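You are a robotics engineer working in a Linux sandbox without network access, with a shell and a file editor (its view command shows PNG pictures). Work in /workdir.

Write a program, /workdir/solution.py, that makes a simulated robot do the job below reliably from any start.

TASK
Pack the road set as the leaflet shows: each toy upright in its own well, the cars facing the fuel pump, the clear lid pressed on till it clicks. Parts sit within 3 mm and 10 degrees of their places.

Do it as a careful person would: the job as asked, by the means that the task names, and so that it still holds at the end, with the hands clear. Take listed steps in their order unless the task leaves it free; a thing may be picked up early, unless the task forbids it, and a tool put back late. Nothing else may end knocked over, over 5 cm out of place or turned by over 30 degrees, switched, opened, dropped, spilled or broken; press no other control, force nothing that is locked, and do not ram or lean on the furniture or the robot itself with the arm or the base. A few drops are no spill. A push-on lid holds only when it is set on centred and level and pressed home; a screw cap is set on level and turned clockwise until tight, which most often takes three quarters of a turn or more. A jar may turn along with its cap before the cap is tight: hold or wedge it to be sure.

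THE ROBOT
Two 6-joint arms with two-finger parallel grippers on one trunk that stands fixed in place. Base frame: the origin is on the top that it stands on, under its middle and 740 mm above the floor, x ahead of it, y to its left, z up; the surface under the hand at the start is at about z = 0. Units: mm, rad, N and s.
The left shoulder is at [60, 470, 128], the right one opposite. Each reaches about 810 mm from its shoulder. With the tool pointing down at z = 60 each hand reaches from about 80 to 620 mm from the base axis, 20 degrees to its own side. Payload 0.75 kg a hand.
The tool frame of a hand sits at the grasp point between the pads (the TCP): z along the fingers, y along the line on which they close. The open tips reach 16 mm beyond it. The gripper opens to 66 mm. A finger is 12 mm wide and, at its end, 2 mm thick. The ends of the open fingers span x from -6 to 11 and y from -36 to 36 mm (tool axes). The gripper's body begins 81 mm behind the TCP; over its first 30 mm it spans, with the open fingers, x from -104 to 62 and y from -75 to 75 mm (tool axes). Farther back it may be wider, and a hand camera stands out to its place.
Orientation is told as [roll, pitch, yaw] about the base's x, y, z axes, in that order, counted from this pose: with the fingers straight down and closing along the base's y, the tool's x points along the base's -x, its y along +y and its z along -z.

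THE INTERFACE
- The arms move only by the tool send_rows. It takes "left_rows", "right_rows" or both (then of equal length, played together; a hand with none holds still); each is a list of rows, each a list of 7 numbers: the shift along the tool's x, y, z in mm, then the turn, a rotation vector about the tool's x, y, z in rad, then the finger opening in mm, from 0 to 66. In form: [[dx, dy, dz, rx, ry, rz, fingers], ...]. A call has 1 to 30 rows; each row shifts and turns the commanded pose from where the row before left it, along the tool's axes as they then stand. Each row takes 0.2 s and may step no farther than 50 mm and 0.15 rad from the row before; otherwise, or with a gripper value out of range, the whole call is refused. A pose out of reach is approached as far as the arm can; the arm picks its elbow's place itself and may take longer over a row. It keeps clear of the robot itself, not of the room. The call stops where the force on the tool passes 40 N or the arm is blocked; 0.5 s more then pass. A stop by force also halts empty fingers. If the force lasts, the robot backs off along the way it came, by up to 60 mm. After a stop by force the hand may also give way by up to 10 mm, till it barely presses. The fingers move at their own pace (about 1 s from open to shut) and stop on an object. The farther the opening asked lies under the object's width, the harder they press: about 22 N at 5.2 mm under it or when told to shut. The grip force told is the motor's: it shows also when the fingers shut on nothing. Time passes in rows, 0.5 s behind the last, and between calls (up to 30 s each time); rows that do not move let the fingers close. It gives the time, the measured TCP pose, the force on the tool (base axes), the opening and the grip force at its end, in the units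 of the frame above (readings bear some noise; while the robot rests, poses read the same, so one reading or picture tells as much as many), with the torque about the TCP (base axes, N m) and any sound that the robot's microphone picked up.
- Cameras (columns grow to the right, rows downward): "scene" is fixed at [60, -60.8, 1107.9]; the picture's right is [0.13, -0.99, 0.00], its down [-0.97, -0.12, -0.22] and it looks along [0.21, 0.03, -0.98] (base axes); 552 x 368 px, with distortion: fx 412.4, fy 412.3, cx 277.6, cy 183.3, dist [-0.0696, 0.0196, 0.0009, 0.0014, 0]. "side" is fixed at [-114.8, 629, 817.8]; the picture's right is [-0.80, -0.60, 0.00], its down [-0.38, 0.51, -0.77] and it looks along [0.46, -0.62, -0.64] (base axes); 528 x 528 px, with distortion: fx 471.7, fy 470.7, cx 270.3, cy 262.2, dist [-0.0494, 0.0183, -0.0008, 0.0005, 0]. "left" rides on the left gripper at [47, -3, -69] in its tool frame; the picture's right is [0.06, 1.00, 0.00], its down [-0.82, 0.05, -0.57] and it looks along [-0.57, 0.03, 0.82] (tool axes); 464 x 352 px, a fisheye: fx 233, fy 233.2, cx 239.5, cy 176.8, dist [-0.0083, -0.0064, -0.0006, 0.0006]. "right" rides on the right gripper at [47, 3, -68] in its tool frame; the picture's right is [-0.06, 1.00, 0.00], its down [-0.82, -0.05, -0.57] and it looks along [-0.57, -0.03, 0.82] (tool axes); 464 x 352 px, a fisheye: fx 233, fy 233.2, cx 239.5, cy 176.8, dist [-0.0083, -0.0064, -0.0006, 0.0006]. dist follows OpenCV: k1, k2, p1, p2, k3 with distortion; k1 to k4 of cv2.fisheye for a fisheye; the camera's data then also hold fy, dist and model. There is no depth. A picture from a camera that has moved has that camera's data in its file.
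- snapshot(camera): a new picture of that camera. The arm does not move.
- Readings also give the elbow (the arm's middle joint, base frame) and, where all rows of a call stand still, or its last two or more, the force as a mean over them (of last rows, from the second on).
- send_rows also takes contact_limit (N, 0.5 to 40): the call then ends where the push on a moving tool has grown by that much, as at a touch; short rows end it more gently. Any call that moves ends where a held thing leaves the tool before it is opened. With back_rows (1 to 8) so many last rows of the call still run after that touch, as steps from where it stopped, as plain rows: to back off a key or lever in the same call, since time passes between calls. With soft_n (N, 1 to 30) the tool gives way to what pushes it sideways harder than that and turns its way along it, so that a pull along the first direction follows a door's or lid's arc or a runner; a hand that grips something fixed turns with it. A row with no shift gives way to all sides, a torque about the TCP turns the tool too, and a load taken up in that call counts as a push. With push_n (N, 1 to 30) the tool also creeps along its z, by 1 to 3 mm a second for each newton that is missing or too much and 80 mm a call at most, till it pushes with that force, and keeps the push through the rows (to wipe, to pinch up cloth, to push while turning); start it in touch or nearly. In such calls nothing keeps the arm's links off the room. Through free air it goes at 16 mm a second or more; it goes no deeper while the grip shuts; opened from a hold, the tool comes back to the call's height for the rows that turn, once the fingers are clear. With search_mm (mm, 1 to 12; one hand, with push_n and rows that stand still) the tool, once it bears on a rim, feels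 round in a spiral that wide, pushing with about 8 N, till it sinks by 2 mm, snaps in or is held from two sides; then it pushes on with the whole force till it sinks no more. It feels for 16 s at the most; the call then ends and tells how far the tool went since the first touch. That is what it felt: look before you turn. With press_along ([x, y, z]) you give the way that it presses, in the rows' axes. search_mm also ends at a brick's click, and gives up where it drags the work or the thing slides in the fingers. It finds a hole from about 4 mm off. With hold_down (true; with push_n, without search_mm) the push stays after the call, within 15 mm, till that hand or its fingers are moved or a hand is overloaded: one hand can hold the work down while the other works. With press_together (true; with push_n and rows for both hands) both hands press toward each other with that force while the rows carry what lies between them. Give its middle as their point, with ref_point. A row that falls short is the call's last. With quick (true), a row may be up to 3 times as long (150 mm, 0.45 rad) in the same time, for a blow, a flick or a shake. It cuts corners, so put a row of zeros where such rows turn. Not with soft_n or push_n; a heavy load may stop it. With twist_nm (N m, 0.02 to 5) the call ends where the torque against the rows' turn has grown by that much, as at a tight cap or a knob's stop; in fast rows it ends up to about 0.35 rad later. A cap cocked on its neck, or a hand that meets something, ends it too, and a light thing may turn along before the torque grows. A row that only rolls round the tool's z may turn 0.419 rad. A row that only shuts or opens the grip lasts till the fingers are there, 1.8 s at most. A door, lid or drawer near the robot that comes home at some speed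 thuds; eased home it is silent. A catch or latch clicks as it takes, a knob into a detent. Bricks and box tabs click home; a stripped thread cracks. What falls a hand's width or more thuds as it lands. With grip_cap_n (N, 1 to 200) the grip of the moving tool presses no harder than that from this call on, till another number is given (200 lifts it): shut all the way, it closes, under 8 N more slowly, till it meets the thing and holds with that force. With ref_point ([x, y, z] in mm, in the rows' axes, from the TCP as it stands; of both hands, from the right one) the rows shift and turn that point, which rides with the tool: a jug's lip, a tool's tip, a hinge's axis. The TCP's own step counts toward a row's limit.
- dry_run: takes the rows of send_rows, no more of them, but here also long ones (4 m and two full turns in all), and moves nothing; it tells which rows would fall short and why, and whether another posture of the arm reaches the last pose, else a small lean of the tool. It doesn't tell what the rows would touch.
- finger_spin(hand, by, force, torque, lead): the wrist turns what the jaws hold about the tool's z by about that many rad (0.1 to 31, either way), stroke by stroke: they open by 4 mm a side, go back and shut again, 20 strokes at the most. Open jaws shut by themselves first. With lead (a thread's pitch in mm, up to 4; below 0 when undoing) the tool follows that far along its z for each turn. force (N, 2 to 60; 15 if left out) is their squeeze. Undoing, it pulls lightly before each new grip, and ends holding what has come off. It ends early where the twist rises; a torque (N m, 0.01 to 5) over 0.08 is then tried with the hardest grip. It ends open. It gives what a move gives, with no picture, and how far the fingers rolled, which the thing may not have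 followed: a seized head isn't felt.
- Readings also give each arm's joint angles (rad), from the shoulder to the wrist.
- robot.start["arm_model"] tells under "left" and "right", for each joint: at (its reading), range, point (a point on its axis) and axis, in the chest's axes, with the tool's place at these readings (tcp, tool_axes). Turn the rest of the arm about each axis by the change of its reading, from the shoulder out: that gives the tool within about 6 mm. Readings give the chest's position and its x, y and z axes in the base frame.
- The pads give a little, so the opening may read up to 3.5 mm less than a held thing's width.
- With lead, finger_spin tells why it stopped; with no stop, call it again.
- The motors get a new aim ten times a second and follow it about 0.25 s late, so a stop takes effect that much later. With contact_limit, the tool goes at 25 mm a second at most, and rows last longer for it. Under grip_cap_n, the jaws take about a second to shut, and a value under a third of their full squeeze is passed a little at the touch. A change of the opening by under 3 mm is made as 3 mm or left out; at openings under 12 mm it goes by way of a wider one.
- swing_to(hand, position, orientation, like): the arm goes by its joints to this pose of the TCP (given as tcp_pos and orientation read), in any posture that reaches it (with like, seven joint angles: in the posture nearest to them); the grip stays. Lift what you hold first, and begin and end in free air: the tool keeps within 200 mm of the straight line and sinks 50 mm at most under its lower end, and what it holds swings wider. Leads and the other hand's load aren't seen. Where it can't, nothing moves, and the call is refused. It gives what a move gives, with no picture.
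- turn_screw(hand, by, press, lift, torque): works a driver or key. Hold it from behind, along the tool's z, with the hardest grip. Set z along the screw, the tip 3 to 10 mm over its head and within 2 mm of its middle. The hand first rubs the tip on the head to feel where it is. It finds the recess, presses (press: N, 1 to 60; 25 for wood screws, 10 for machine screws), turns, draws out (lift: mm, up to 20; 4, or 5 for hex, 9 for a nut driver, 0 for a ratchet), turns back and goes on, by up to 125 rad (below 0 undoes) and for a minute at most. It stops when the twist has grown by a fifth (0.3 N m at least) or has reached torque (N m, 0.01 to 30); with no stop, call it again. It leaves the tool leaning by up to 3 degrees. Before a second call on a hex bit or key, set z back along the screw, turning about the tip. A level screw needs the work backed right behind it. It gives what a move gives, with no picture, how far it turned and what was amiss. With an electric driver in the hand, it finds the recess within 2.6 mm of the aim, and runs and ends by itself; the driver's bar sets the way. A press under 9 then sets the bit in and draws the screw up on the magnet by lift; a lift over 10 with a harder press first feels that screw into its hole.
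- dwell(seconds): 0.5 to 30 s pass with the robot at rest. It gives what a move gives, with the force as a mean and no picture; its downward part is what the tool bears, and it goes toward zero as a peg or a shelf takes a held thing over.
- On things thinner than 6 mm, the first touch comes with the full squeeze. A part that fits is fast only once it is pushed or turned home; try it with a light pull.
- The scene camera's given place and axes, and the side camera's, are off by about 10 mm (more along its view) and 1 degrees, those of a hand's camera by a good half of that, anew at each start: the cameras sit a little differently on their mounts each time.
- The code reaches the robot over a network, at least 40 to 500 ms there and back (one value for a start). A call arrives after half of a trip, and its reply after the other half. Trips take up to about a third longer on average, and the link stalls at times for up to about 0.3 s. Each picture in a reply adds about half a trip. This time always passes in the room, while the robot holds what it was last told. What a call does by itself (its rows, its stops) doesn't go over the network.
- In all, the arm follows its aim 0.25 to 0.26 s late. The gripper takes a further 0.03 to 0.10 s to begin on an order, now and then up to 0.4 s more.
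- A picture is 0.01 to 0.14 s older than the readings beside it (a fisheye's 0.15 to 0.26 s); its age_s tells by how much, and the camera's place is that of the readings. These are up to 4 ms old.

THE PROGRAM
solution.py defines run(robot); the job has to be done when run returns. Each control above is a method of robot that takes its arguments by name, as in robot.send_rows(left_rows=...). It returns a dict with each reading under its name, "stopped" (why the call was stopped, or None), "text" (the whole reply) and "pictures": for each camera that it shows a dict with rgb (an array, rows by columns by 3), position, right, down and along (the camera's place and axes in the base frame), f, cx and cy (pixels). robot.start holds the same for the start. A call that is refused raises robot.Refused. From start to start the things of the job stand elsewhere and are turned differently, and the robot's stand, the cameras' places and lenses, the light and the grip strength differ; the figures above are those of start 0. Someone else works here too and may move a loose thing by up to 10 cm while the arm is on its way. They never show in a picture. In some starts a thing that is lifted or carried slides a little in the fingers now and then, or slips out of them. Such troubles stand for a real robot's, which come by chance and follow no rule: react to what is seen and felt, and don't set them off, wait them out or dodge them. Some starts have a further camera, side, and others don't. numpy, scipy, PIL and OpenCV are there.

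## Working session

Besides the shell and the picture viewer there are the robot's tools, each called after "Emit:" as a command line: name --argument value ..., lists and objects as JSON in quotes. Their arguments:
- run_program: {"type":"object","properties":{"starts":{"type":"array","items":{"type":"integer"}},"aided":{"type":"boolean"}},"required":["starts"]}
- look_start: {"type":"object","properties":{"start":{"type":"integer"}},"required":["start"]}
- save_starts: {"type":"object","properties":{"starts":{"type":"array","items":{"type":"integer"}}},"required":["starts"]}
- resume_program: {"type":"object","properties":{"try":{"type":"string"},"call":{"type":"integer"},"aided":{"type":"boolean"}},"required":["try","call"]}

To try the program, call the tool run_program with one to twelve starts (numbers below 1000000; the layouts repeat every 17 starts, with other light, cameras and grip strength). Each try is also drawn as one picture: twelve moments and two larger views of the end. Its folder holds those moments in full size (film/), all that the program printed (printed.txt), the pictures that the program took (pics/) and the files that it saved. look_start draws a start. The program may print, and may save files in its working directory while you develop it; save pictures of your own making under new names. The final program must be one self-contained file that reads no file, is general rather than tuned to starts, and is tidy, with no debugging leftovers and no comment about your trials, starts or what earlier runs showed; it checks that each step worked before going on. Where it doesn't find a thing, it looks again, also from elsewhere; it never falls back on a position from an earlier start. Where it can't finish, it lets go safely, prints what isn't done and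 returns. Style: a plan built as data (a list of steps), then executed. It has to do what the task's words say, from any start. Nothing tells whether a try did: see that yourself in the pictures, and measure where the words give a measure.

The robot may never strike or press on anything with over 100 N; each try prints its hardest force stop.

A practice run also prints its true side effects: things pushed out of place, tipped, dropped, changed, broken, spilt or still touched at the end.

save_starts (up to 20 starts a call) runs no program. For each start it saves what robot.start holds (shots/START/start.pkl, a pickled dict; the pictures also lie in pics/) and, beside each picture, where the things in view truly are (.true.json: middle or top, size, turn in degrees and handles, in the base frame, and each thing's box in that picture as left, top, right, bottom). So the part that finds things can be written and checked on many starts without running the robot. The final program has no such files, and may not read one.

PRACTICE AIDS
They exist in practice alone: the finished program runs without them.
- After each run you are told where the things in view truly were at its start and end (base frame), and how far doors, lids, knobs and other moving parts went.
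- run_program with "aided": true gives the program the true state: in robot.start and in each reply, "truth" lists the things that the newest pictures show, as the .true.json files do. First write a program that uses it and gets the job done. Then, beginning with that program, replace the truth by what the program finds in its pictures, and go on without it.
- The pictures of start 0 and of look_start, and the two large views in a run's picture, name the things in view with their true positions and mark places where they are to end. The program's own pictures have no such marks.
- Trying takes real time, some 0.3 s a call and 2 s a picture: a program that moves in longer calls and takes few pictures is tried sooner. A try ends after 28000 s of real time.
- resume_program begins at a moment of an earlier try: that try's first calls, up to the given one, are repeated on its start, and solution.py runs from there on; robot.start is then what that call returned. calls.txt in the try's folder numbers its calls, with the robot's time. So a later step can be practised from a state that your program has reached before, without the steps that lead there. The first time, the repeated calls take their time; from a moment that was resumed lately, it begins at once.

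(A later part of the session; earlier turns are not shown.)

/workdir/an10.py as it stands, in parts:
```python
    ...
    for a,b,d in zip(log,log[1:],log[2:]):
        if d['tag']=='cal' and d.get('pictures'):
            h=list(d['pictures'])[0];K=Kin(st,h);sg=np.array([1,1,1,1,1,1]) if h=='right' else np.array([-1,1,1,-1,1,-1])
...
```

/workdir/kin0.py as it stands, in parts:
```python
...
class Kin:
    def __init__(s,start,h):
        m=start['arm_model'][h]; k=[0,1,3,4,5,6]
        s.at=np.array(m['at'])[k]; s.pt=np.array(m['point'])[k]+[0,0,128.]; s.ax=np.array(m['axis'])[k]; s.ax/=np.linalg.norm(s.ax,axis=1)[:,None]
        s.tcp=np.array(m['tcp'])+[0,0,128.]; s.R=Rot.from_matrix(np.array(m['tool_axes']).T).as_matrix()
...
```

```bash
mkdir -p /workdir/src; cd /workdir/src; cat > 10_geometry.py <<'E'
import itertools
from dataclasses import dataclass, field

import cv2
import numpy as np
from scipy.optimize import least_squares
from scipy.spatial import ConvexHull
from scipy.spatial.transform import Rotation

# ---------------------------------------------------------------- geometry (mm, rad)

X, Y, Z = np.eye(3)
DEG = np.pi / 180


def unit(v):
    return v / (np.linalg.norm(v, axis=-1, keepdims=True) + 1e-12)


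def wrap(angle):
    return (angle + np.pi) % (2 * np.pi) - np.pi


def frame(turn=(0, 0, 0), at=(0, 0, 0)):
    """A 4x4 pose from a rotation (vector or matrix) and a place."""
    turn = np.asarray(turn, float)
    pose = np.eye(4)
    pose[:3, :3] = turn if turn.ndim == 2 else cv2.Rodrigues(turn)[0]
    pose[:3, 3] = at
    return pose


def shift(*at):
    return frame(at=np.ravel(at))


def twist(v):
    return frame(v[3:6], v[:3])


def inv(pose):
    return frame(pose[:3, :3].T, -pose[:3, :3].T @ pose[:3, 3])


def apply(pose, points):
    """Points moved by one pose, or by each of a stack of poses."""
    if pose.ndim == 2:
        return points @ pose[:3, :3].T + pose[:3, 3]
    return points @ pose[:, :3, :3].transpose(0, 2, 1) + pose[:, None, :3, 3]


def rotvec(pose):
    return Rotation.from_matrix(pose[..., :3, :3]).as_rotvec()


def difference(a, b):
    """The shift and the turn that lead from pose a to pose b, in a's axes."""
    step = inv(a) @ b
    return np.r_[step[:3, 3], rotvec(step)]


def turned(pose, turn, about):
    """The pose turned by a rotation vector about a point, both in the pose's parent frame."""
    return shift(about) @ frame(turn) @ shift(-np.asarray(about, float)) @ pose


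def between(a, b, part):
    return a @ twist(difference(a, b) * part)


def heading(pose):
    return np.arctan2(pose[1, 0], pose[0, 0])


def axis_turns(axis, angles):
    """Rotation matrices about one coordinate axis, for an array of angles."""
    i, j = (axis + 1) % 3, (axis + 2) % 3
    out = np.zeros(np.shape(angles) + (3, 3))
    out[..., axis, axis] = 1
    out[..., i, i] = out[..., j, j] = np.cos(angles)
    out[..., j, i] = np.sin(angles)
    out[..., i, j] = -out[..., j, i]
    return out


def frames(turns, places):
    out = np.zeros(turns.shape[:-2] + (4, 4))
    out[..., :3, :3], out[..., :3, 3], out[..., 3, 3] = turns, places, 1
    return out


TOOL_DOWN = frame(np.diag([-1.0, 1.0, -1.0]))


def tool_pose(at, yaw, reach_out=0.0, lean=0.0):
    """A tool pose whose camera looks toward yaw, its fingers raised that way by reach_out."""
    return frame(Z * yaw, at) @ frame(-Y * reach_out) @ frame(X * lean) @ TOOL_DOWN


class Trouble(Exception):
    """A step did not work out."""


E
cat > 20_pictures.py <<'E'
# ---------------------------------------------------------------- pictures

# Corners of a finger in the tool frame, y counted from half the opening.
TIP_NEAR, TIP_FAR, TIP_BACK = np.array([[8.52, 0.03, 14.15], [-1.35, -0.06, 14.1], [8.52, 1.71, 14.15]])
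ROOT_FAR, ROOT_BACK = np.array([[-26.44, 7.0, -55.0], [18.92, 24.89, -38.0]])
FINGER_EDGES = [(TIP_NEAR, TIP_FAR, 6, 0.15, 0.85), (TIP_FAR, ROOT_FAR, 24, 0.03, 0.9),
                (ROOT_BACK, TIP_BACK, 24, 0.2, 0.97)]
FINGER_BLADE = np.array([TIP_NEAR, TIP_FAR, TIP_BACK, ROOT_FAR, ROOT_BACK,
                         [19, 5.3, -38], [-30, 8, -66], [-27, 27, -55]])
FINGER_ROOT = np.array([[x, y, z] for x, z in [(18, -36), (26, -40), (30, -48), (26, -62), (-24, -62)]
                        for y in (7.5, 30)])
MIRROR = np.array([1, -1, 1])


def sample(image, pixels):
    """Image values at an array of sub-pixel places."""
    flat = pixels.reshape(-1, 2).astype(np.float32)
    padded = np.vstack([flat, np.zeros((-len(flat) % 1024, 2), np.float32)]).reshape(-1, 1024, 2)
    if not len(padded):
        return np.zeros(pixels.shape[:-1] + image.shape[2:], image.dtype)
    values = cv2.remap(image, padded, None, cv2.INTER_LINEAR, borderMode=cv2.BORDER_REPLICATE)
    return values.reshape(-1, *image.shape[2:])[:len(flat)].reshape(pixels.shape[:-1] + image.shape[2:])


class Picture:
    """One camera picture with its lens model, and the camera's pose as read and as corrected."""

    def __init__(self, data):
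        self.rgb = np.asarray(data["rgb"], np.float32)
        self.grey = self.rgb.mean(2)
        self.size = np.array(self.grey.shape[::-1])
        self.focal = np.array([data["f"], data.get("fy", data["f"])])
        self.centre = np.array([data["cx"], data["cy"]])
        self.dist = np.r_[data.get("dist", []), np.zeros(5)]
        self.fisheye = data.get("model") == "fisheye"
        u, _, v = np.linalg.svd(np.array([data["right"], data["down"], data["along"]]).T)
        self.pose = self.read = frame(u @ v, data["position"])
        self.arm = self.joints = self.opening = None
        self.clear = np.ones(self.grey.shape, np.float32)
        self.clear[:3] = self.clear[-3:] = self.clear[:, :3] = self.clear[:, -3:] = 0
        if self.fisheye:
            rows, cols = np.indices(self.grey.shape)
            self.clear[np.hypot(cols - self.centre[0], rows - self.centre[1]) > 1.03 * self.focal[0]] = 0

    def project(self, points):
        """Pixels of points given in the camera's frame."""
        d = self.dist
        if self.fisheye:
            radius = np.hypot(points[..., 0], points[..., 1]) + 1e-9
            angle = np.minimum(np.arctan2(radius, points[..., 2]), 1.6)
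            a2 = angle * angle
            scale = angle * (1 + a2 * (d[0] + a2 * (d[1] + a2 * (d[2] + a2 * d[3])))) / radius
            return points[..., :2] * scale[..., None] * self.focal + self.centre
        depth = np.maximum(points[..., 2], 1.0)
        x, y = points[..., 0] / depth, points[..., 1] / depth
        r2 = np.minimum(x * x + y * y, 2.0)
        scale = 1 + r2 * (d[0] + r2 * (d[1] + r2 * d[4]))
        bent = [x * scale + 2 * d[2] * x * y + d[3] * (r2 + 2 * x * x),
                y * scale + 2 * d[3] * x * y + d[2] * (r2 + 2 * y * y)]
        return np.stack(bent, -1) * self.focal + self.centre

    def pixels(self, points):
        """Pixels of points given in the base frame."""
        return self.project(apply(inv(self.pose), points))

    def rays(self, pixels):
        """Unit rays through pixels, in the camera's frame."""
        guess = (pixels - self.centre) / self.focal
        for _ in range(4):
            radius = np.linalg.norm(guess, axis=-1, keepdims=True) + 1e-9
            if self.fisheye:
                rays = np.concatenate([guess * np.sin(radius) / radius, np.cos(radius)], -1)
            else:
                rays = unit(np.concatenate([guess, np.ones_like(radius)], -1))
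            guess = guess + (pixels - self.project(rays)) / self.focal
        return rays

    def on_level(self, pixels, height):
        """Where the rays through pixels meet a level plane, in the base frame."""
        rays = self.rays(pixels) @ self.pose[:3, :3].T
        return self.pose[:3, 3] + rays * ((height - self.pose[2, 3]) / np.minimum(rays[..., 2:], -1e-3))

    def flatten(self, image, plane, half_size, cell):
        """The image laid onto a plane (posed in the camera's frame), rows along its y."""
        xs, ys = (np.arange(-half, half + 1e-6, cell) for half in half_size)
        grid = np.stack([*np.meshgrid(xs, ys), np.zeros((len(ys), len(xs)))], -1)
        pixels = self.project(apply(plane, grid)).astype(np.float32)
        return cv2.remap(image, pixels, None, cv2.INTER_LINEAR)

    def hull_mask(self, hulls, margin):
        """1 where none of the convex point sets (camera frame) shows, with a margin in pixels."""
        mask = np.ones(self.grey.shape, np.float32)
        for points in hulls:
            if points[:, 2].max() > 5:
                outline = cv2.convexHull(np.round(self.project(points)).astype(np.int32))
                cv2.fillConvexPoly(mask, outline, 0)
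        return cv2.erode(mask, np.ones((2 * margin + 1,) * 2))

    def hide_fingers(self, tool_in_camera, margin=2):
        hulls = [apply(tool_in_camera, (part + Y * self.opening / 2) * side)
                 for part in (FINGER_BLADE, FINGER_ROOT) for side in (1, MIRROR)]
        self.clear = self.clear * self.hull_mask(hulls, margin)

    def across(self, points, tangents):
        """Pixels of edge points (camera frame) and the edges' unit normals in the picture."""
        pixels = self.project(points)
        along = unit(self.project(points + 0.2 * tangents) - pixels)
        return pixels, np.c_[-along[:, 1], along[:, 0]]


def profiles(image, pixels, normals, reach):
    """Image values on short lines across edges, and the offsets at which they were taken."""
    offsets = np.arange(-reach - 1.5, reach + 1.6, 0.5)
    lines = pixels[:, None] + normals[:, None] * offsets[:, None]
    beside = np.c_[normals[:, 1], -normals[:, 0]][:, None] * 0.8
    return sample(image, np.array([lines - beside, lines, lines + beside])).mean(0), offsets


def peaks(slope, merit, offsets):
    """Per line, the sub-pixel place and the merit of the best local top of the slope."""
    before, here, after = slope[:, :-2], slope[:, 1:-1], slope[:, 2:]
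    merit = merit[:, 1:-1] * ((here >= before) & (here >= after))
    line, best = np.arange(len(slope)), merit.argmax(1)
    a, b, c = before[line, best], here[line, best], after[line, best]
    fine = np.clip((a - c) / (2 * (a - 2 * b + c) - 1e-6), -1, 1)
    return offsets[best + 1] + 0.75 + 0.5 * fine, merit[line, best]


def rising_edges(grey, pixels, normals, reach):
    """Offsets and strengths of the clearest dark-to-bright steps along the normals."""
    values, offsets = profiles(grey, pixels, normals, reach)
    slope = values[:, 3:] - values[:, :-3]
    return peaks(slope, slope, offsets)


@dataclass
class Matches:
    """Model points and the picture lines on which they were found."""
    picture: Picture
    to_camera: np.ndarray
    points: np.ndarray
    targets: np.ndarray
    normals: np.ndarray
    weights: np.ndarray

    def misses(self, pose):
        pixels = self.picture.project(apply(self.to_camera @ pose, self.points))
        return ((pixels - self.targets) * self.normals).sum(1)


def align(pose, matches, scale, prior=None):
    """Robust Gauss-Newton fit of a pose to edge matches; prior(pose) gives further residuals."""
    weights = np.concatenate([m.weights for m in matches])
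    steps = np.array([0.01] * 3 + [1e-4] * 3)
    nudges = [twist(row) for row in np.diag(steps)]

    def residuals(trial):
        return np.concatenate([m.misses(trial) for m in matches] + ([prior(trial)] if prior else []))

    for _ in range(3):
        now = residuals(pose)
        slopes = np.array([residuals(pose @ nudge) - now for nudge in nudges]).T / steps
        weight = np.ones(len(now))
        weight[:len(weights)] = weights / (1 + (now[:len(weights)] / scale) ** 2)
        normal = slopes.T @ (slopes * weight[:, None]) + np.diag([0.02] * 3 + [10.0] * 3)
        pose = pose @ twist(-np.linalg.solve(normal, slopes.T @ (weight * now)))
    return pose


def find_fingers(pictures, tool_in_camera):
    """The tool's pose in the camera's frame, from the open fingers' outline in several pictures."""
    picture = pictures[0]
    grey = np.percentile([p.grey for p in pictures], 70, axis=0).astype(np.float32)
    points = np.vstack([a + (b - a) * np.linspace(lo, hi, n)[:, None] for a, b, n, lo, hi in FINGER_EDGES])
    tangents = np.vstack([np.tile(unit(b - a), (n, 1)) for a, b, n, _, _ in FINGER_EDGES])
    points = points + Y * picture.opening / 2
    points, tangents = np.vstack([points, points * MIRROR]), np.vstack([tangents, -tangents * MIRROR])
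    tangents = tangents @ tool_in_camera[:3, :3].T
    _, normals = picture.across(apply(tool_in_camera, points), tangents)
    span = np.arange(-21, 21.1, 1.5)
    moves = np.array(list(itertools.product(span, span, span)))
    smooth = np.log(cv2.GaussianBlur(grey, (0, 0), 1.5) + 15)
    pixels = picture.project(apply(tool_in_camera, points[::2]) + moves[:, None])
    step = sample(smooth, pixels + 4 * normals[::2]) - sample(smooth, pixels - 4 * normals[::2])
    pose = shift(moves[np.minimum(step, 0.6).mean(1).argmax()]) @ tool_in_camera
    for reach in (7, 5, 3, 2, 2):
        pixels, normals = picture.across(apply(pose, points), tangents)
        offsets, strength = rising_edges(grey, pixels, normals, reach)
        found = Matches(picture, np.eye(4), points, pixels + normals * offsets[:, None], normals, 1.0 * (strength > 6))
        pose = align(pose, [found], reach / 5, lambda trial: difference(tool_in_camera, trial)[3:] * 60)
    return pose, np.mean((abs(found.misses(pose)) < 0.7) * found.weights)


E
cat > 30_base.py <<'E'
# ---------------------------------------------------------------- the base and its wells

MAT_TOP = 9.0
BASE_TOP = 27.5
BASE_HALF = np.array([145.0, 90.0])


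@dataclass(eq=False)
class Well:
    """A well in the base's frame (x toward the pump, y toward the cones); no width means round."""
    toy: str
    x: float
    y: float
    length: float
    width: float = 0.0

    def outline(self):
        """Points on the rim, and the directions that lead out of the well there."""
        if not self.width:
            angles = np.arange(0, 2 * np.pi, 5 / self.length)
            out = np.c_[np.cos(angles), np.sin(angles), 0 * angles]
            return [self.x, self.y, 0] + out * self.length / 2, out
        points, out = [], []
        for normal, depth, side in [(X, self.length, self.width), (-X, self.length, self.width),
                                    (Y, self.width, self.length), (-Y, self.width, self.length)]:
            for along in np.linspace(2 - side / 2, side / 2 - 2, int(side / 2.5)):
                points.append([self.x, self.y, 0] + normal * depth / 2 + np.cross(Z, normal) * along)
                out.append(normal)
        return np.array(points), np.array(out)


# The leaflet's steps, in their order.
LEAFLET = [
    [Well("cone", x, 54, 27.4, 27.4) for x in (-110, -66, 66, 110)],
    [Well("stop sign", -22, 54, 24.3), Well("arrow sign", 22, 54, 24.3)],
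    [Well("barrier", -98, 0, 53.5, 19.5), Well("barrier", 98, 0, 53.5, 19.5), Well("traffic light", 0, 0, 22.4, 22.4)],
    [Well("drum", -44, 0, 27.3), Well("drum", 44, 0, 27.3)],
    [Well("red car", -98, -54, 59.6, 27.3), Well("blue car", -26, -54, 59.6, 27.3),
     Well("green car", 46, -54, 59.6, 27.3), Well("fuel pump", 110, -54, 25.5, 19.4)],
]
WELLS = [well for step in LEAFLET for well in step]
RIM_POINTS, RIM_OUT = (np.vstack(part) for part in zip(*(well.outline() for well in WELLS)))


def fit_base(picture, pose, reaches, mask=None):
    """Refine the base's pose in the camera's frame on the wells' rims.

    Gives the pose, the number of rim points that fit and their share of those in view."""
    clear = picture.clear if mask is None else picture.clear * mask
    tangents = np.cross(Z, RIM_OUT)
    for reach in reaches:
        pixels, normals = picture.across(apply(pose, RIM_POINTS), tangents @ pose[:3, :3].T)
        seen = (sample(clear, pixels + 2 * normals) > 0.99) & (sample(clear, pixels - 2 * normals) > 0.99)
        if seen.sum() < 30:
            return pose, 0, 0.0
        pixels, normals = pixels[seen], normals[seen]
        offsets, strength = rising_edges(picture.grey, pixels, normals, reach)
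        found = Matches(picture, np.eye(4), RIM_POINTS[seen], pixels + normals * offsets[:, None], normals,
                        np.clip((strength - 4) / 12, 0, 1))
        pose = align(pose, [found], max(reach / 5, 0.3))
    good = (abs(found.misses(pose)) < 0.5) & (found.weights > 0.1)
    return pose, int(good.sum()), good.mean()


def base_pattern(cell):
    """The base's top as a band-passed picture: white with dark wells."""
    xs, ys = (np.arange(-half, half + 1e-6, cell) for half in BASE_HALF - 5)
    x, y = np.meshgrid(xs, ys)
    top = np.ones(x.shape, np.float32)
    for well in WELLS:
        if well.width:
            top[(abs(x - well.x) < well.length / 2) & (abs(y - well.y) < well.width / 2)] = 0
        else:
            top[np.hypot(x - well.x, y - well.y) < well.length / 2] = 0
    return cv2.GaussianBlur(top, (0, 0), 1) - cv2.GaussianBlur(top, (0, 0), 10 / cell)


def search_base(picture, guess, span, turns, heights=(0,), mask=None):
    """Look for the base around a guessed pose (camera frame); gives what fit_base gives."""
    cell = 2.5
    pattern = base_pattern(cell)
    clear = picture.clear if mask is None else picture.clear * mask
    layers = np.dstack([np.log(cv2.GaussianBlur(picture.rgb.min(2), (0, 0), 0.7) + 15) * clear, clear])
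    candidates = []
    for turn, height in itertools.product(turns, heights):
        plane = guess @ frame(Z * turn, Z * height)
        flat = picture.flatten(layers, plane, BASE_HALF - 5 + span, cell)
        mean = cv2.GaussianBlur(flat, (0, 0), 10 / cell)
        detail = np.clip(flat[..., 0] - flat[..., 1] * mean[..., 0] / (mean[..., 1] + 1e-3), -0.5, 0.5)
        match = cv2.matchTemplate(detail, pattern, cv2.TM_CCORR)
        row, col = np.unravel_index(match.argmax(), match.shape)
        candidates.append((match.max(), plane @ shift(col * cell - span, row * cell - span, 0)))
    candidates.sort(key=lambda c: -c[0])
    coarse = 6 / np.linalg.norm(candidates[0][1][:3, 3]) * picture.focal[0]
    reaches = np.maximum(np.round(coarse * np.array([1, 0.8, 0.6, 0.4, 0.3, 0.2, 0.1])), 2)
    return max((fit_base(picture, pose, reaches, mask) for _, pose in candidates[:4]), key=lambda fit: fit[1])


def level_base(pose):
    """The pose with its known height and no tilt."""
    return frame(Z * heading(pose), [pose[0, 3], pose[1, 3], BASE_TOP])


E
cat > 40_arm.py <<'E'
# ---------------------------------------------------------------- the arms

OPEN = 66.0
WRIST_TO_TOOL = np.array([[0.0, 0, 1], [0, 1, 0], [-1, 0, 0]])
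JOINT_LOW = np.array([-2.9, -1.6, 0.55, -2.9, 0.2, -2.93])
JOINT_HIGH = np.array([2.9, 1.15, 3.0, 2.9, 2.13, 2.93])
# A joint rests SAG per N m of weight beyond its aim, and trails it by its friction.
SAG = np.array([0, 2.5, 2.1, 5.0, 3.0, 0]) * 1e-3
FRICTION = np.array([5.3, 3.3, 2.7, 2.0, 2.0, 4.3]) * 1e-3
FRICTION_PER_LOAD = np.array([0, 1.25, 1.2, 3.0, 3.0, 0]) * 1e-3
LINK_MASSES = np.array([0.79, 0.32, 0.41, 0.12, 0.85])


class Arm:
    """Kinematics, calibration and friction-compensated motion of one arm.

    Joint angles and poses are the true ones: what is read, plus the calibrated offsets."""

    def __init__(self, robot, name):
        self.robot, self.name = robot, name
        start = robot.start
        model = start["arm_model"][name]
        points = np.array(model["point"])
        self.side = 1 if points[0, 1] > 0 else -1
        self.shoulder = points[1] + start["chest position"]
        self.upper, self.fore = np.linalg.norm(points[[3, 5]] - points[[1, 3]], axis=1)
        self.hand = np.linalg.norm(model["tcp"] - points[5])
        self.crank = np.arccos((points[3, 2] - points[1, 2]) / self.upper) - model["at"][1]
        if abs(self.crank - 0.2) > 0.05:
            self.crank = -np.arccos((points[3, 2] - points[1, 2]) / self.upper) - model["at"][1]
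        self.offsets = np.zeros(6)
        self.reply = start
        self.opening = OPEN
        self.aim = self.goal = self.joints
        self.trail = np.zeros(6)
        self.bias = np.zeros(6)
        first = start["pictures"].get(name) or robot.snapshot(camera=name)["pictures"][name]
        self.mount = self.read_mount = inv(self.pose) @ Picture(first).read

    # Kinematics.

    def links(self, q):
        """Elbow, wrist, tool pose and joint axes for joint angles (one set or a stack)."""
        q = np.asarray(q, float)
        waist = axis_turns(2, q[..., 0])
        elbow = self.shoulder + (waist @ axis_turns(1, q[..., 1] + self.crank))[..., 2] * self.upper
        fore = waist @ axis_turns(1, q[..., 1] + q[..., 2] - np.pi / 2)
        wrist = elbow + fore[..., 0] * self.fore
        bent = fore @ axis_turns(0, q[..., 3]) @ axis_turns(1, q[..., 4])
        tool = frames(bent @ axis_turns(0, q[..., 5]) @ WRIST_TO_TOOL, wrist + bent[..., 0] * self.hand)
        return elbow, wrist, tool, [waist[..., 2], waist[..., 1], waist[..., 1], fore[..., 0], bent[..., 1], bent[..., 0]]

    def forward(self, q):
        return self.links(q)[2]

    def inverse(self, pose):
        """Joint angles for a tool pose (one or a stack), with the elbow up."""
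        wrist = pose[..., :3, 3] - pose[..., :3, 2] * self.hand - self.shoulder
        out = np.hypot(wrist[..., 0], wrist[..., 1])
        far = np.hypot(out, wrist[..., 2])
        a, b = self.upper, self.fore
        waist = np.arctan2(wrist[..., 1], wrist[..., 0])
        at_shoulder = np.arccos(np.clip((a * a + far * far - b * b) / (2 * a * far), -1, 1))
        shoulder = np.arctan2(out, wrist[..., 2]) - at_shoulder - self.crank
        elbow = np.arccos(np.clip((far * far - a * a - b * b) / (2 * a * b), -1, 1)) + self.crank
        fore = axis_turns(2, waist) @ axis_turns(1, shoulder + elbow - np.pi / 2)
        rest = np.swapaxes(fore, -1, -2) @ pose[..., :3, :3] @ WRIST_TO_TOOL.T
        return np.stack([waist, shoulder, elbow, np.arctan2(rest[..., 1, 0], -rest[..., 2, 0]),
                         np.arccos(np.clip(rest[..., 0, 0], -1, 1)), np.arctan2(rest[..., 0, 1], rest[..., 0, 2])], -1)

    def room(self, q):
        """How far the joints stay from their limits (rad); below 0 they are out of range."""
        read = q - self.offsets
        return np.minimum(read - JOINT_LOW, JOINT_HIGH - read).min(-1)

    def reaches(self, pose, margin=0.0):
        return self.room(self.inverse(pose)) > margin

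    def slack(self, q):
        """Each joint's sag under the arm's weight, and its friction (rad)."""
        elbow, wrist, tool, axes = self.links(q)
        pivots = [self.shoulder, self.shoulder, elbow, wrist, wrist, wrist]
        centres = np.array([self.shoulder + 0.7 * (elbow - self.shoulder), elbow + 0.35 * (wrist - elbow),
                            elbow + 0.84 * (wrist - elbow), wrist + 45 * tool[:3, 2], wrist + 95 * tool[:3, 2]])
        torque = np.zeros(6)
        for j in range(1, 6):
            lever = LINK_MASSES[j - 1:] @ (centres[j - 1:] - pivots[j])
            torque[j] = -9.81e-3 * (axes[j][0] * lever[1] - axes[j][1] * lever[0])
        return SAG * torque, FRICTION + FRICTION_PER_LOAD * abs(torque)

    # Readings.

    @property
    def joints(self):
        turn = Rotation.from_euler("xyz", self.reply[f"{self.name}_orientation"]).as_matrix()
        return self.inverse(frame(turn, self.reply[f"{self.name}_tcp_pos"]) @ TOOL_DOWN) + self.offsets

    @property
    def pose(self):
        return self.forward(self.joints)

    @property
    def width(self):
        return self.reply[f"{self.name}_width"]

    def look(self):
        picture = Picture(self.robot.snapshot(camera=self.name)["pictures"][self.name])
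        picture.arm, picture.opening = self, self.width
        picture.joints = self.inverse(picture.read @ inv(self.read_mount))
        picture.pose = self.forward(picture.joints + self.offsets) @ self.mount
        return picture

    # Motion.

    def anchor(self):
        """Give the motors a known aim, right where the arm is."""
        self.goal, self.trail, self.bias = self.joints, np.zeros(6), np.zeros(6)
        self.aim = self.goal - self.offsets - self.slack(self.goal)[0]
        pose = self.forward(self.aim)
        angles = Rotation.from_matrix((pose @ TOOL_DOWN)[:3, :3]).as_euler("xyz")
        self.reply = self.robot.swing_to(hand=self.name, position=pose[:3, 3].tolist(), orientation=angles.tolist())

    def row_to(self, q):
        """The row that takes the joints to q, aiming ahead by their friction."""
        sag, friction = self.slack(q)
        self.trail = np.clip(self.trail + (q - self.goal) / 0.0015, -1, 1)
        aim = q - self.offsets - sag + self.trail * friction + self.bias
        row = difference(self.forward(self.aim), self.forward(aim)).tolist() + [float(self.opening)]
        self.goal, self.aim = q, aim
        return row

    def send(self, rows, **options):
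        for first in range(0, len(rows), 30):
            self.reply = self.robot.send_rows(**{f"{self.name}_rows": rows[first:first + 30]}, **options)
            if self.reply["stopped"]:
                return self.reply["stopped"]
        return None

    def run(self, path, speed=34.0, rest=0):
        """Move through joint positions at speed mm a row, then stand for some rows."""
        rows = []
        for q in path:
            start = self.goal
            poses = self.forward(np.linspace(start, q, 9))
            length = np.linalg.norm(np.diff(poses[:, :3, 3], axis=0), axis=1).sum()
            turn = np.linalg.norm(rotvec(poses[:-1].transpose(0, 2, 1) @ poses[1:]), axis=1).sum()
            count = int(np.ceil(max(length / speed, turn / min(0.115, speed / 120), 1e-6)))
            if count > 2:
                self.bias = self.bias * 0.5
            rows += [self.row_to(start + (q - start) * (i + 1) / count) for i in range(count)]
        return self.send(rows + [[0.0] * 6 + [float(self.opening)]] * rest)

    def line(self, poses, step=12.0):
        """Joint positions along straight lines from the present goal through the poses."""
        path, start = [], self.forward(self.goal)
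        for pose in poses:
            change = difference(start, pose)
            count = int(np.ceil(max(np.linalg.norm(change[:3]) / step, np.linalg.norm(change[3:]) / 0.1, 1e-6)))
            path += [self.inverse(between(start, pose, (i + 1) / count)) for i in range(count)]
            start = pose
        return path

    def move(self, *poses, speed=20.0, rest=0):
        """Move along straight lines through tool poses."""
        path = self.line(poses, speed * 0.98)
        if self.room(np.array(path)).min() < -0.05 or abs(np.diff([self.goal] + path, axis=0)).max() > 0.9:
            raise Trouble("a move is out of the arm's reach")
        return self.run(path, speed, rest)

    def settle(self, pose, tolerance=0.7, tries=4):
        """Creep to a pose in free air until the readings agree with it."""
        target = self.inverse(pose)
        for _ in range(tries):
            now = self.joints
            miss = difference(self.forward(now), pose)
            if max(np.hypot(*miss[:2]), abs(miss[2]) / 1.7, np.linalg.norm(miss[3:]) * 60) < tolerance:
                break
            self.bias += np.clip(self.goal - now, -0.01, 0.01) * 0.7
            self.goal = now
            self.send([self.row_to(target), [0.0] * 6 + [float(self.opening)]])

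    def grip(self, opening, **options):
        self.opening = float(np.clip(opening, 0, OPEN))
        self.send([[0.0] * 6 + [self.opening]] * 2, **options)


E
cat > 45_calibration.py <<'E'
# ---------------------------------------------------------------- calibration on the base

OFFSET_SPREAD = np.array([0.03, 0.01, 0.015, 0.05, 0.05, 0.05])
MOUNT_SPREAD = np.array([6, 6, 6, 0.009, 0.009, 0.009])


def solve_calibration(sightings, fingers, spells):
    """Fit joint offsets, camera mounts and the base's place to sightings of the base.

    A sighting is (picture, base in the camera's frame); fingers maps each arm to its tool's pose
    in the camera's frame; spells tells for each sighting which resting place of the base it shows.
    Gives {arm: (offsets, mount)}, the base's last pose and each sighting's misfit (mm)."""
    arms = list(fingers)
    tips = np.array([TIP_NEAR + Y * OPEN / 2, TIP_NEAR - Y * OPEN / 2])
    guesses = [level_base(picture.pose @ seen) for picture, seen in sightings]
    places = [guesses[spells.index(spell)] for spell in range(max(spells) + 1)]

    def unpack(v):
        fits = {arm: (v[12 * i:12 * i + 6] * OFFSET_SPREAD, arm.read_mount @ twist(v[12 * i + 6:12 * i + 12] * MOUNT_SPREAD))
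                for i, arm in enumerate(arms)}
        moves = v[12 * len(arms):].reshape(-1, 3)
        return fits, [place @ frame(Z * turn / 100, [x, y, 0]) for place, (x, y, turn) in zip(places, moves)]

    def misfits(v):
        fits, bases = unpack(v)
        rows = []
        for (picture, seen), spell in zip(sightings, spells):
            offsets, mount = fits[picture.arm]
            miss = difference(bases[spell] @ inv(seen), picture.arm.forward(picture.joints + offsets) @ mount)
            rows.append(miss * [1, 1, 1, 300, 300, 400])
        return np.array(rows), fits

    def residuals(v):
        rows, fits = misfits(v)
        rows = rows.ravel() / 0.5
        at_tips = [(apply(fits[arm][1] @ fingers[arm], tips) - tips).ravel() / 0.25 for arm in arms]
        return np.concatenate([rows / (1 + rows ** 2 / 16) ** 0.25, *at_tips, v[:12 * len(arms)]])

    best = least_squares(residuals, np.zeros(12 * len(arms) + 3 * len(places)), method="lm").x
    rows, fits = misfits(best)
    return fits, unpack(best)[1][spells[-1]], np.sqrt((rows ** 2).mean(1))


def calibrate_arms(sightings, fingers):
    """Calibrate the arms, allowing for the base having been moved once meanwhile."""
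    count = len(sightings)
    best = solve_calibration(sightings, fingers, [0] * count)
    if best[2].max() > 1.5:
        for split in range(1, count):
            trial = solve_calibration(sightings, fingers, [0] * split + [1] * (count - split))
            if trial[2].mean() < best[2].mean():
                best = trial
    return best


E
cd ..; cat > build.sh <<'E'
#!/bin/bash
# usage: build.sh out.py [extra files]; concatenates src/*.py
out=$1; shift; cat /workdir/src/[0-9]*.py "$@" > $out
E
chmod +x build.sh; ./build.sh lib.py; cat > t1.py <<'E'
from lib import *
import pickle,time
np.set_printoptions(suppress=True,linewidth=170,precision=2)
class R: pass
for s in(1,2,5):
    st,log=pickle.load(open(f'runs/005_start{s}/log.pkl','rb'));r=R();r.start=st
    arms={h:Arm(r,h) for h in('right','left')}
    if s==1:
        for h,a in arms.items(): print(a.crank,a.upper,a.fore,a.hand,a.joints.round(4),st[h+'_joint angles'],a.read_mount[:3,3])
    t=time.time();p=Picture(st['pictures']['scene']);f=search_base(p,inv(p.pose)@frame(at=[340,20,BASE_TOP]),150,np.arange(0,360,5)*DEG);B=level_base(p.pose@f[0]);print('scene',f[1:],(p.pose@f[0])[:3,3],heading(B)/DEG,time.time()-t)
    S=[];F={}
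    for h,a in arms.items():
        P=[]
        for d in [d for d in log if d['tag']=='cal' and d.get('pictures') and h in d['pictures']][2:8]:
            p=Picture(d['pictures'][h]);p.arm=a;p.opening=66;p.joints=a.inverse(p.read@inv(a.read_mount));P.append(p)
        t=time.time();F[a],q=find_fingers(P,inv(a.mount));print(h,'fingers',q,inv(F[a])[:3,3],time.time()-t)
        for p in P:
            p.hide_fingers(F[a]);t=time.time();f=search_base(p,inv(p.pose)@B,100,np.arange(-16,17,4)*DEG,(-15,15));print(f[1],round(f[2],2),round(time.time()-t,2),end='; ')
            if f[2]>.7: S.append((p,f[0]))
        print()
    t=time.time();fits,B,m=calibrate_arms(S,F);print(time.time()-t,B[:3,3],heading(B)/DEG,m)
    for a,(o,mt) in fits.items(): print(a.name,o*1e3,difference(a.read_mount,mt)*[1,1,1,1e3,1e3,1e3])
E
python3 t1.py
```

```text
0.19584677327877395 305.8692204194466 299.97964930974905 199.7221319733995 [ 0.41 -0.39  1.76  0.    1.79  0.41] [0.412, -0.389, 0.0, 1.758, 0.002, 1.787, 0.412] [ 46.86   2.66 -68.56]
0.19605059055752905 305.8837851210816 299.9212229903046 199.7443866545441 [ 0.01 -0.05  1.45 -0.    1.76  0.  ] [-0.005, -0.049, 0.0, 1.45, 0.002, 1.763, -0.005] [ 48.36  -2.74 -68.69]
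scene (668, np.float64(1.0)) [316.18  30.66  13.78] -90.2673390157597 0.3378458023071289
right fingers 1.0 [ 57.63   2.04 -70.34] 0.19981598854064941
569 0.98 0.12; 412 1.0 0.12; 544 1.0 0.12; 584 0.96 0.11; 589 0.98 0.12; 526 0.96 0.11; 
left fingers 1.0 [ 43.55  -1.51 -66.99] 0.12441086769104004
632 0.95 0.12; 562 0.99 0.12; 228 0.95 0.1; 137 0.4 0.11; 549 0.98 0.12; 482 0.98 0.11; 
0.3349275588989258 [349.98  20.09  27.5 ] -89.18849872845796 [0.33 0.31 0.48 0.6  0.2  0.55 0.76 0.7  1.13 0.38 0.37]
right [ 30.78   6.87 -12.04 -64.44   4.43  13.66] [ -1.54  -7.79  -7.7  -12.79   2.38   4.93]
left [ 24.45  -6.27  -2.73 -46.64  46.41 100.19] [ 1.45  2.64  3.96 -2.85  3.09 -1.08]
scene (665, np.float64(0.9955089820359282)) [367.9   20.36  44.05] -89.5185701680562 0.2571120262145996
right fingers 0.9722222222222222 [ 52.3    1.52 -74.23] 0.1690807342529297
530 1.0 0.12; 571 0.99 0.12; 428 1.0 0.11; 554 0.97 0.11; 527 1.0 0.12; 549 1.0 0.12; 
left fingers 1.0 [ 43.45  -7.97 -71.06] 0.12592244148254395
588 0.99 0.12; 600 0.98 0.13; 606 1.0 0.12; 433 0.98 0.12; 610 0.99 0.14; 606 0.99 0.13; 
9.412497997283936 [370.51  -4.82  27.5 ] -89.86619262090369 [0.7  0.33 0.4  0.58 3.77 0.71 0.56 0.38 0.29 0.7  0.32 0.21]
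right [-34.84   7.3  -22.29  62.11  34.46 -60.3 ] [-3.21 -0.49 -7.58 10.05  2.41  4.55]
left [ -1.52  -5.72   7.94  16.48 -23.97  19.55] [-4.22  3.43 -0.57 -9.59 -6.6  -9.28]
scene (639, np.float64(0.9565868263473054)) [341.03   3.02  19.64] -90.78839026945272 0.2540781497955322
right fingers 0.9814814814814815 [ 39.54  -1.91 -71.08] 0.17993474006652832
628 0.99 0.11; 511 1.0 0.11; 494 0.98 0.11; 611 0.99 0.11; 468 1.0 0.11; 610 0.98 0.11; 
left fingers 1.0 [ 36.38  -9.52 -66.73] 0.12621164321899414
503 1.0 0.1; 561 0.99 0.12; 630 0.99 0.11; 592 0.99 0.1; 647 0.98 0.11; 467 0.99 0.11; 
0.3087503910064697 [355.72  16.93  27.5 ] -90.6001172541873 [0.09 0.33 0.23 0.4  0.38 0.26 0.31 0.38 0.35 0.36 0.29 0.22]
right [ -2.73   4.5  -10.33 -15.39  25.01 -13.03] [-4.29  7.57  2.11 -2.55 -0.05 -5.23]
left [ -5.67   0.61  -6.64  -7.92 -27.05 -12.07] [-7.01  8.02  8.22  1.22  7.75  1.61]
```

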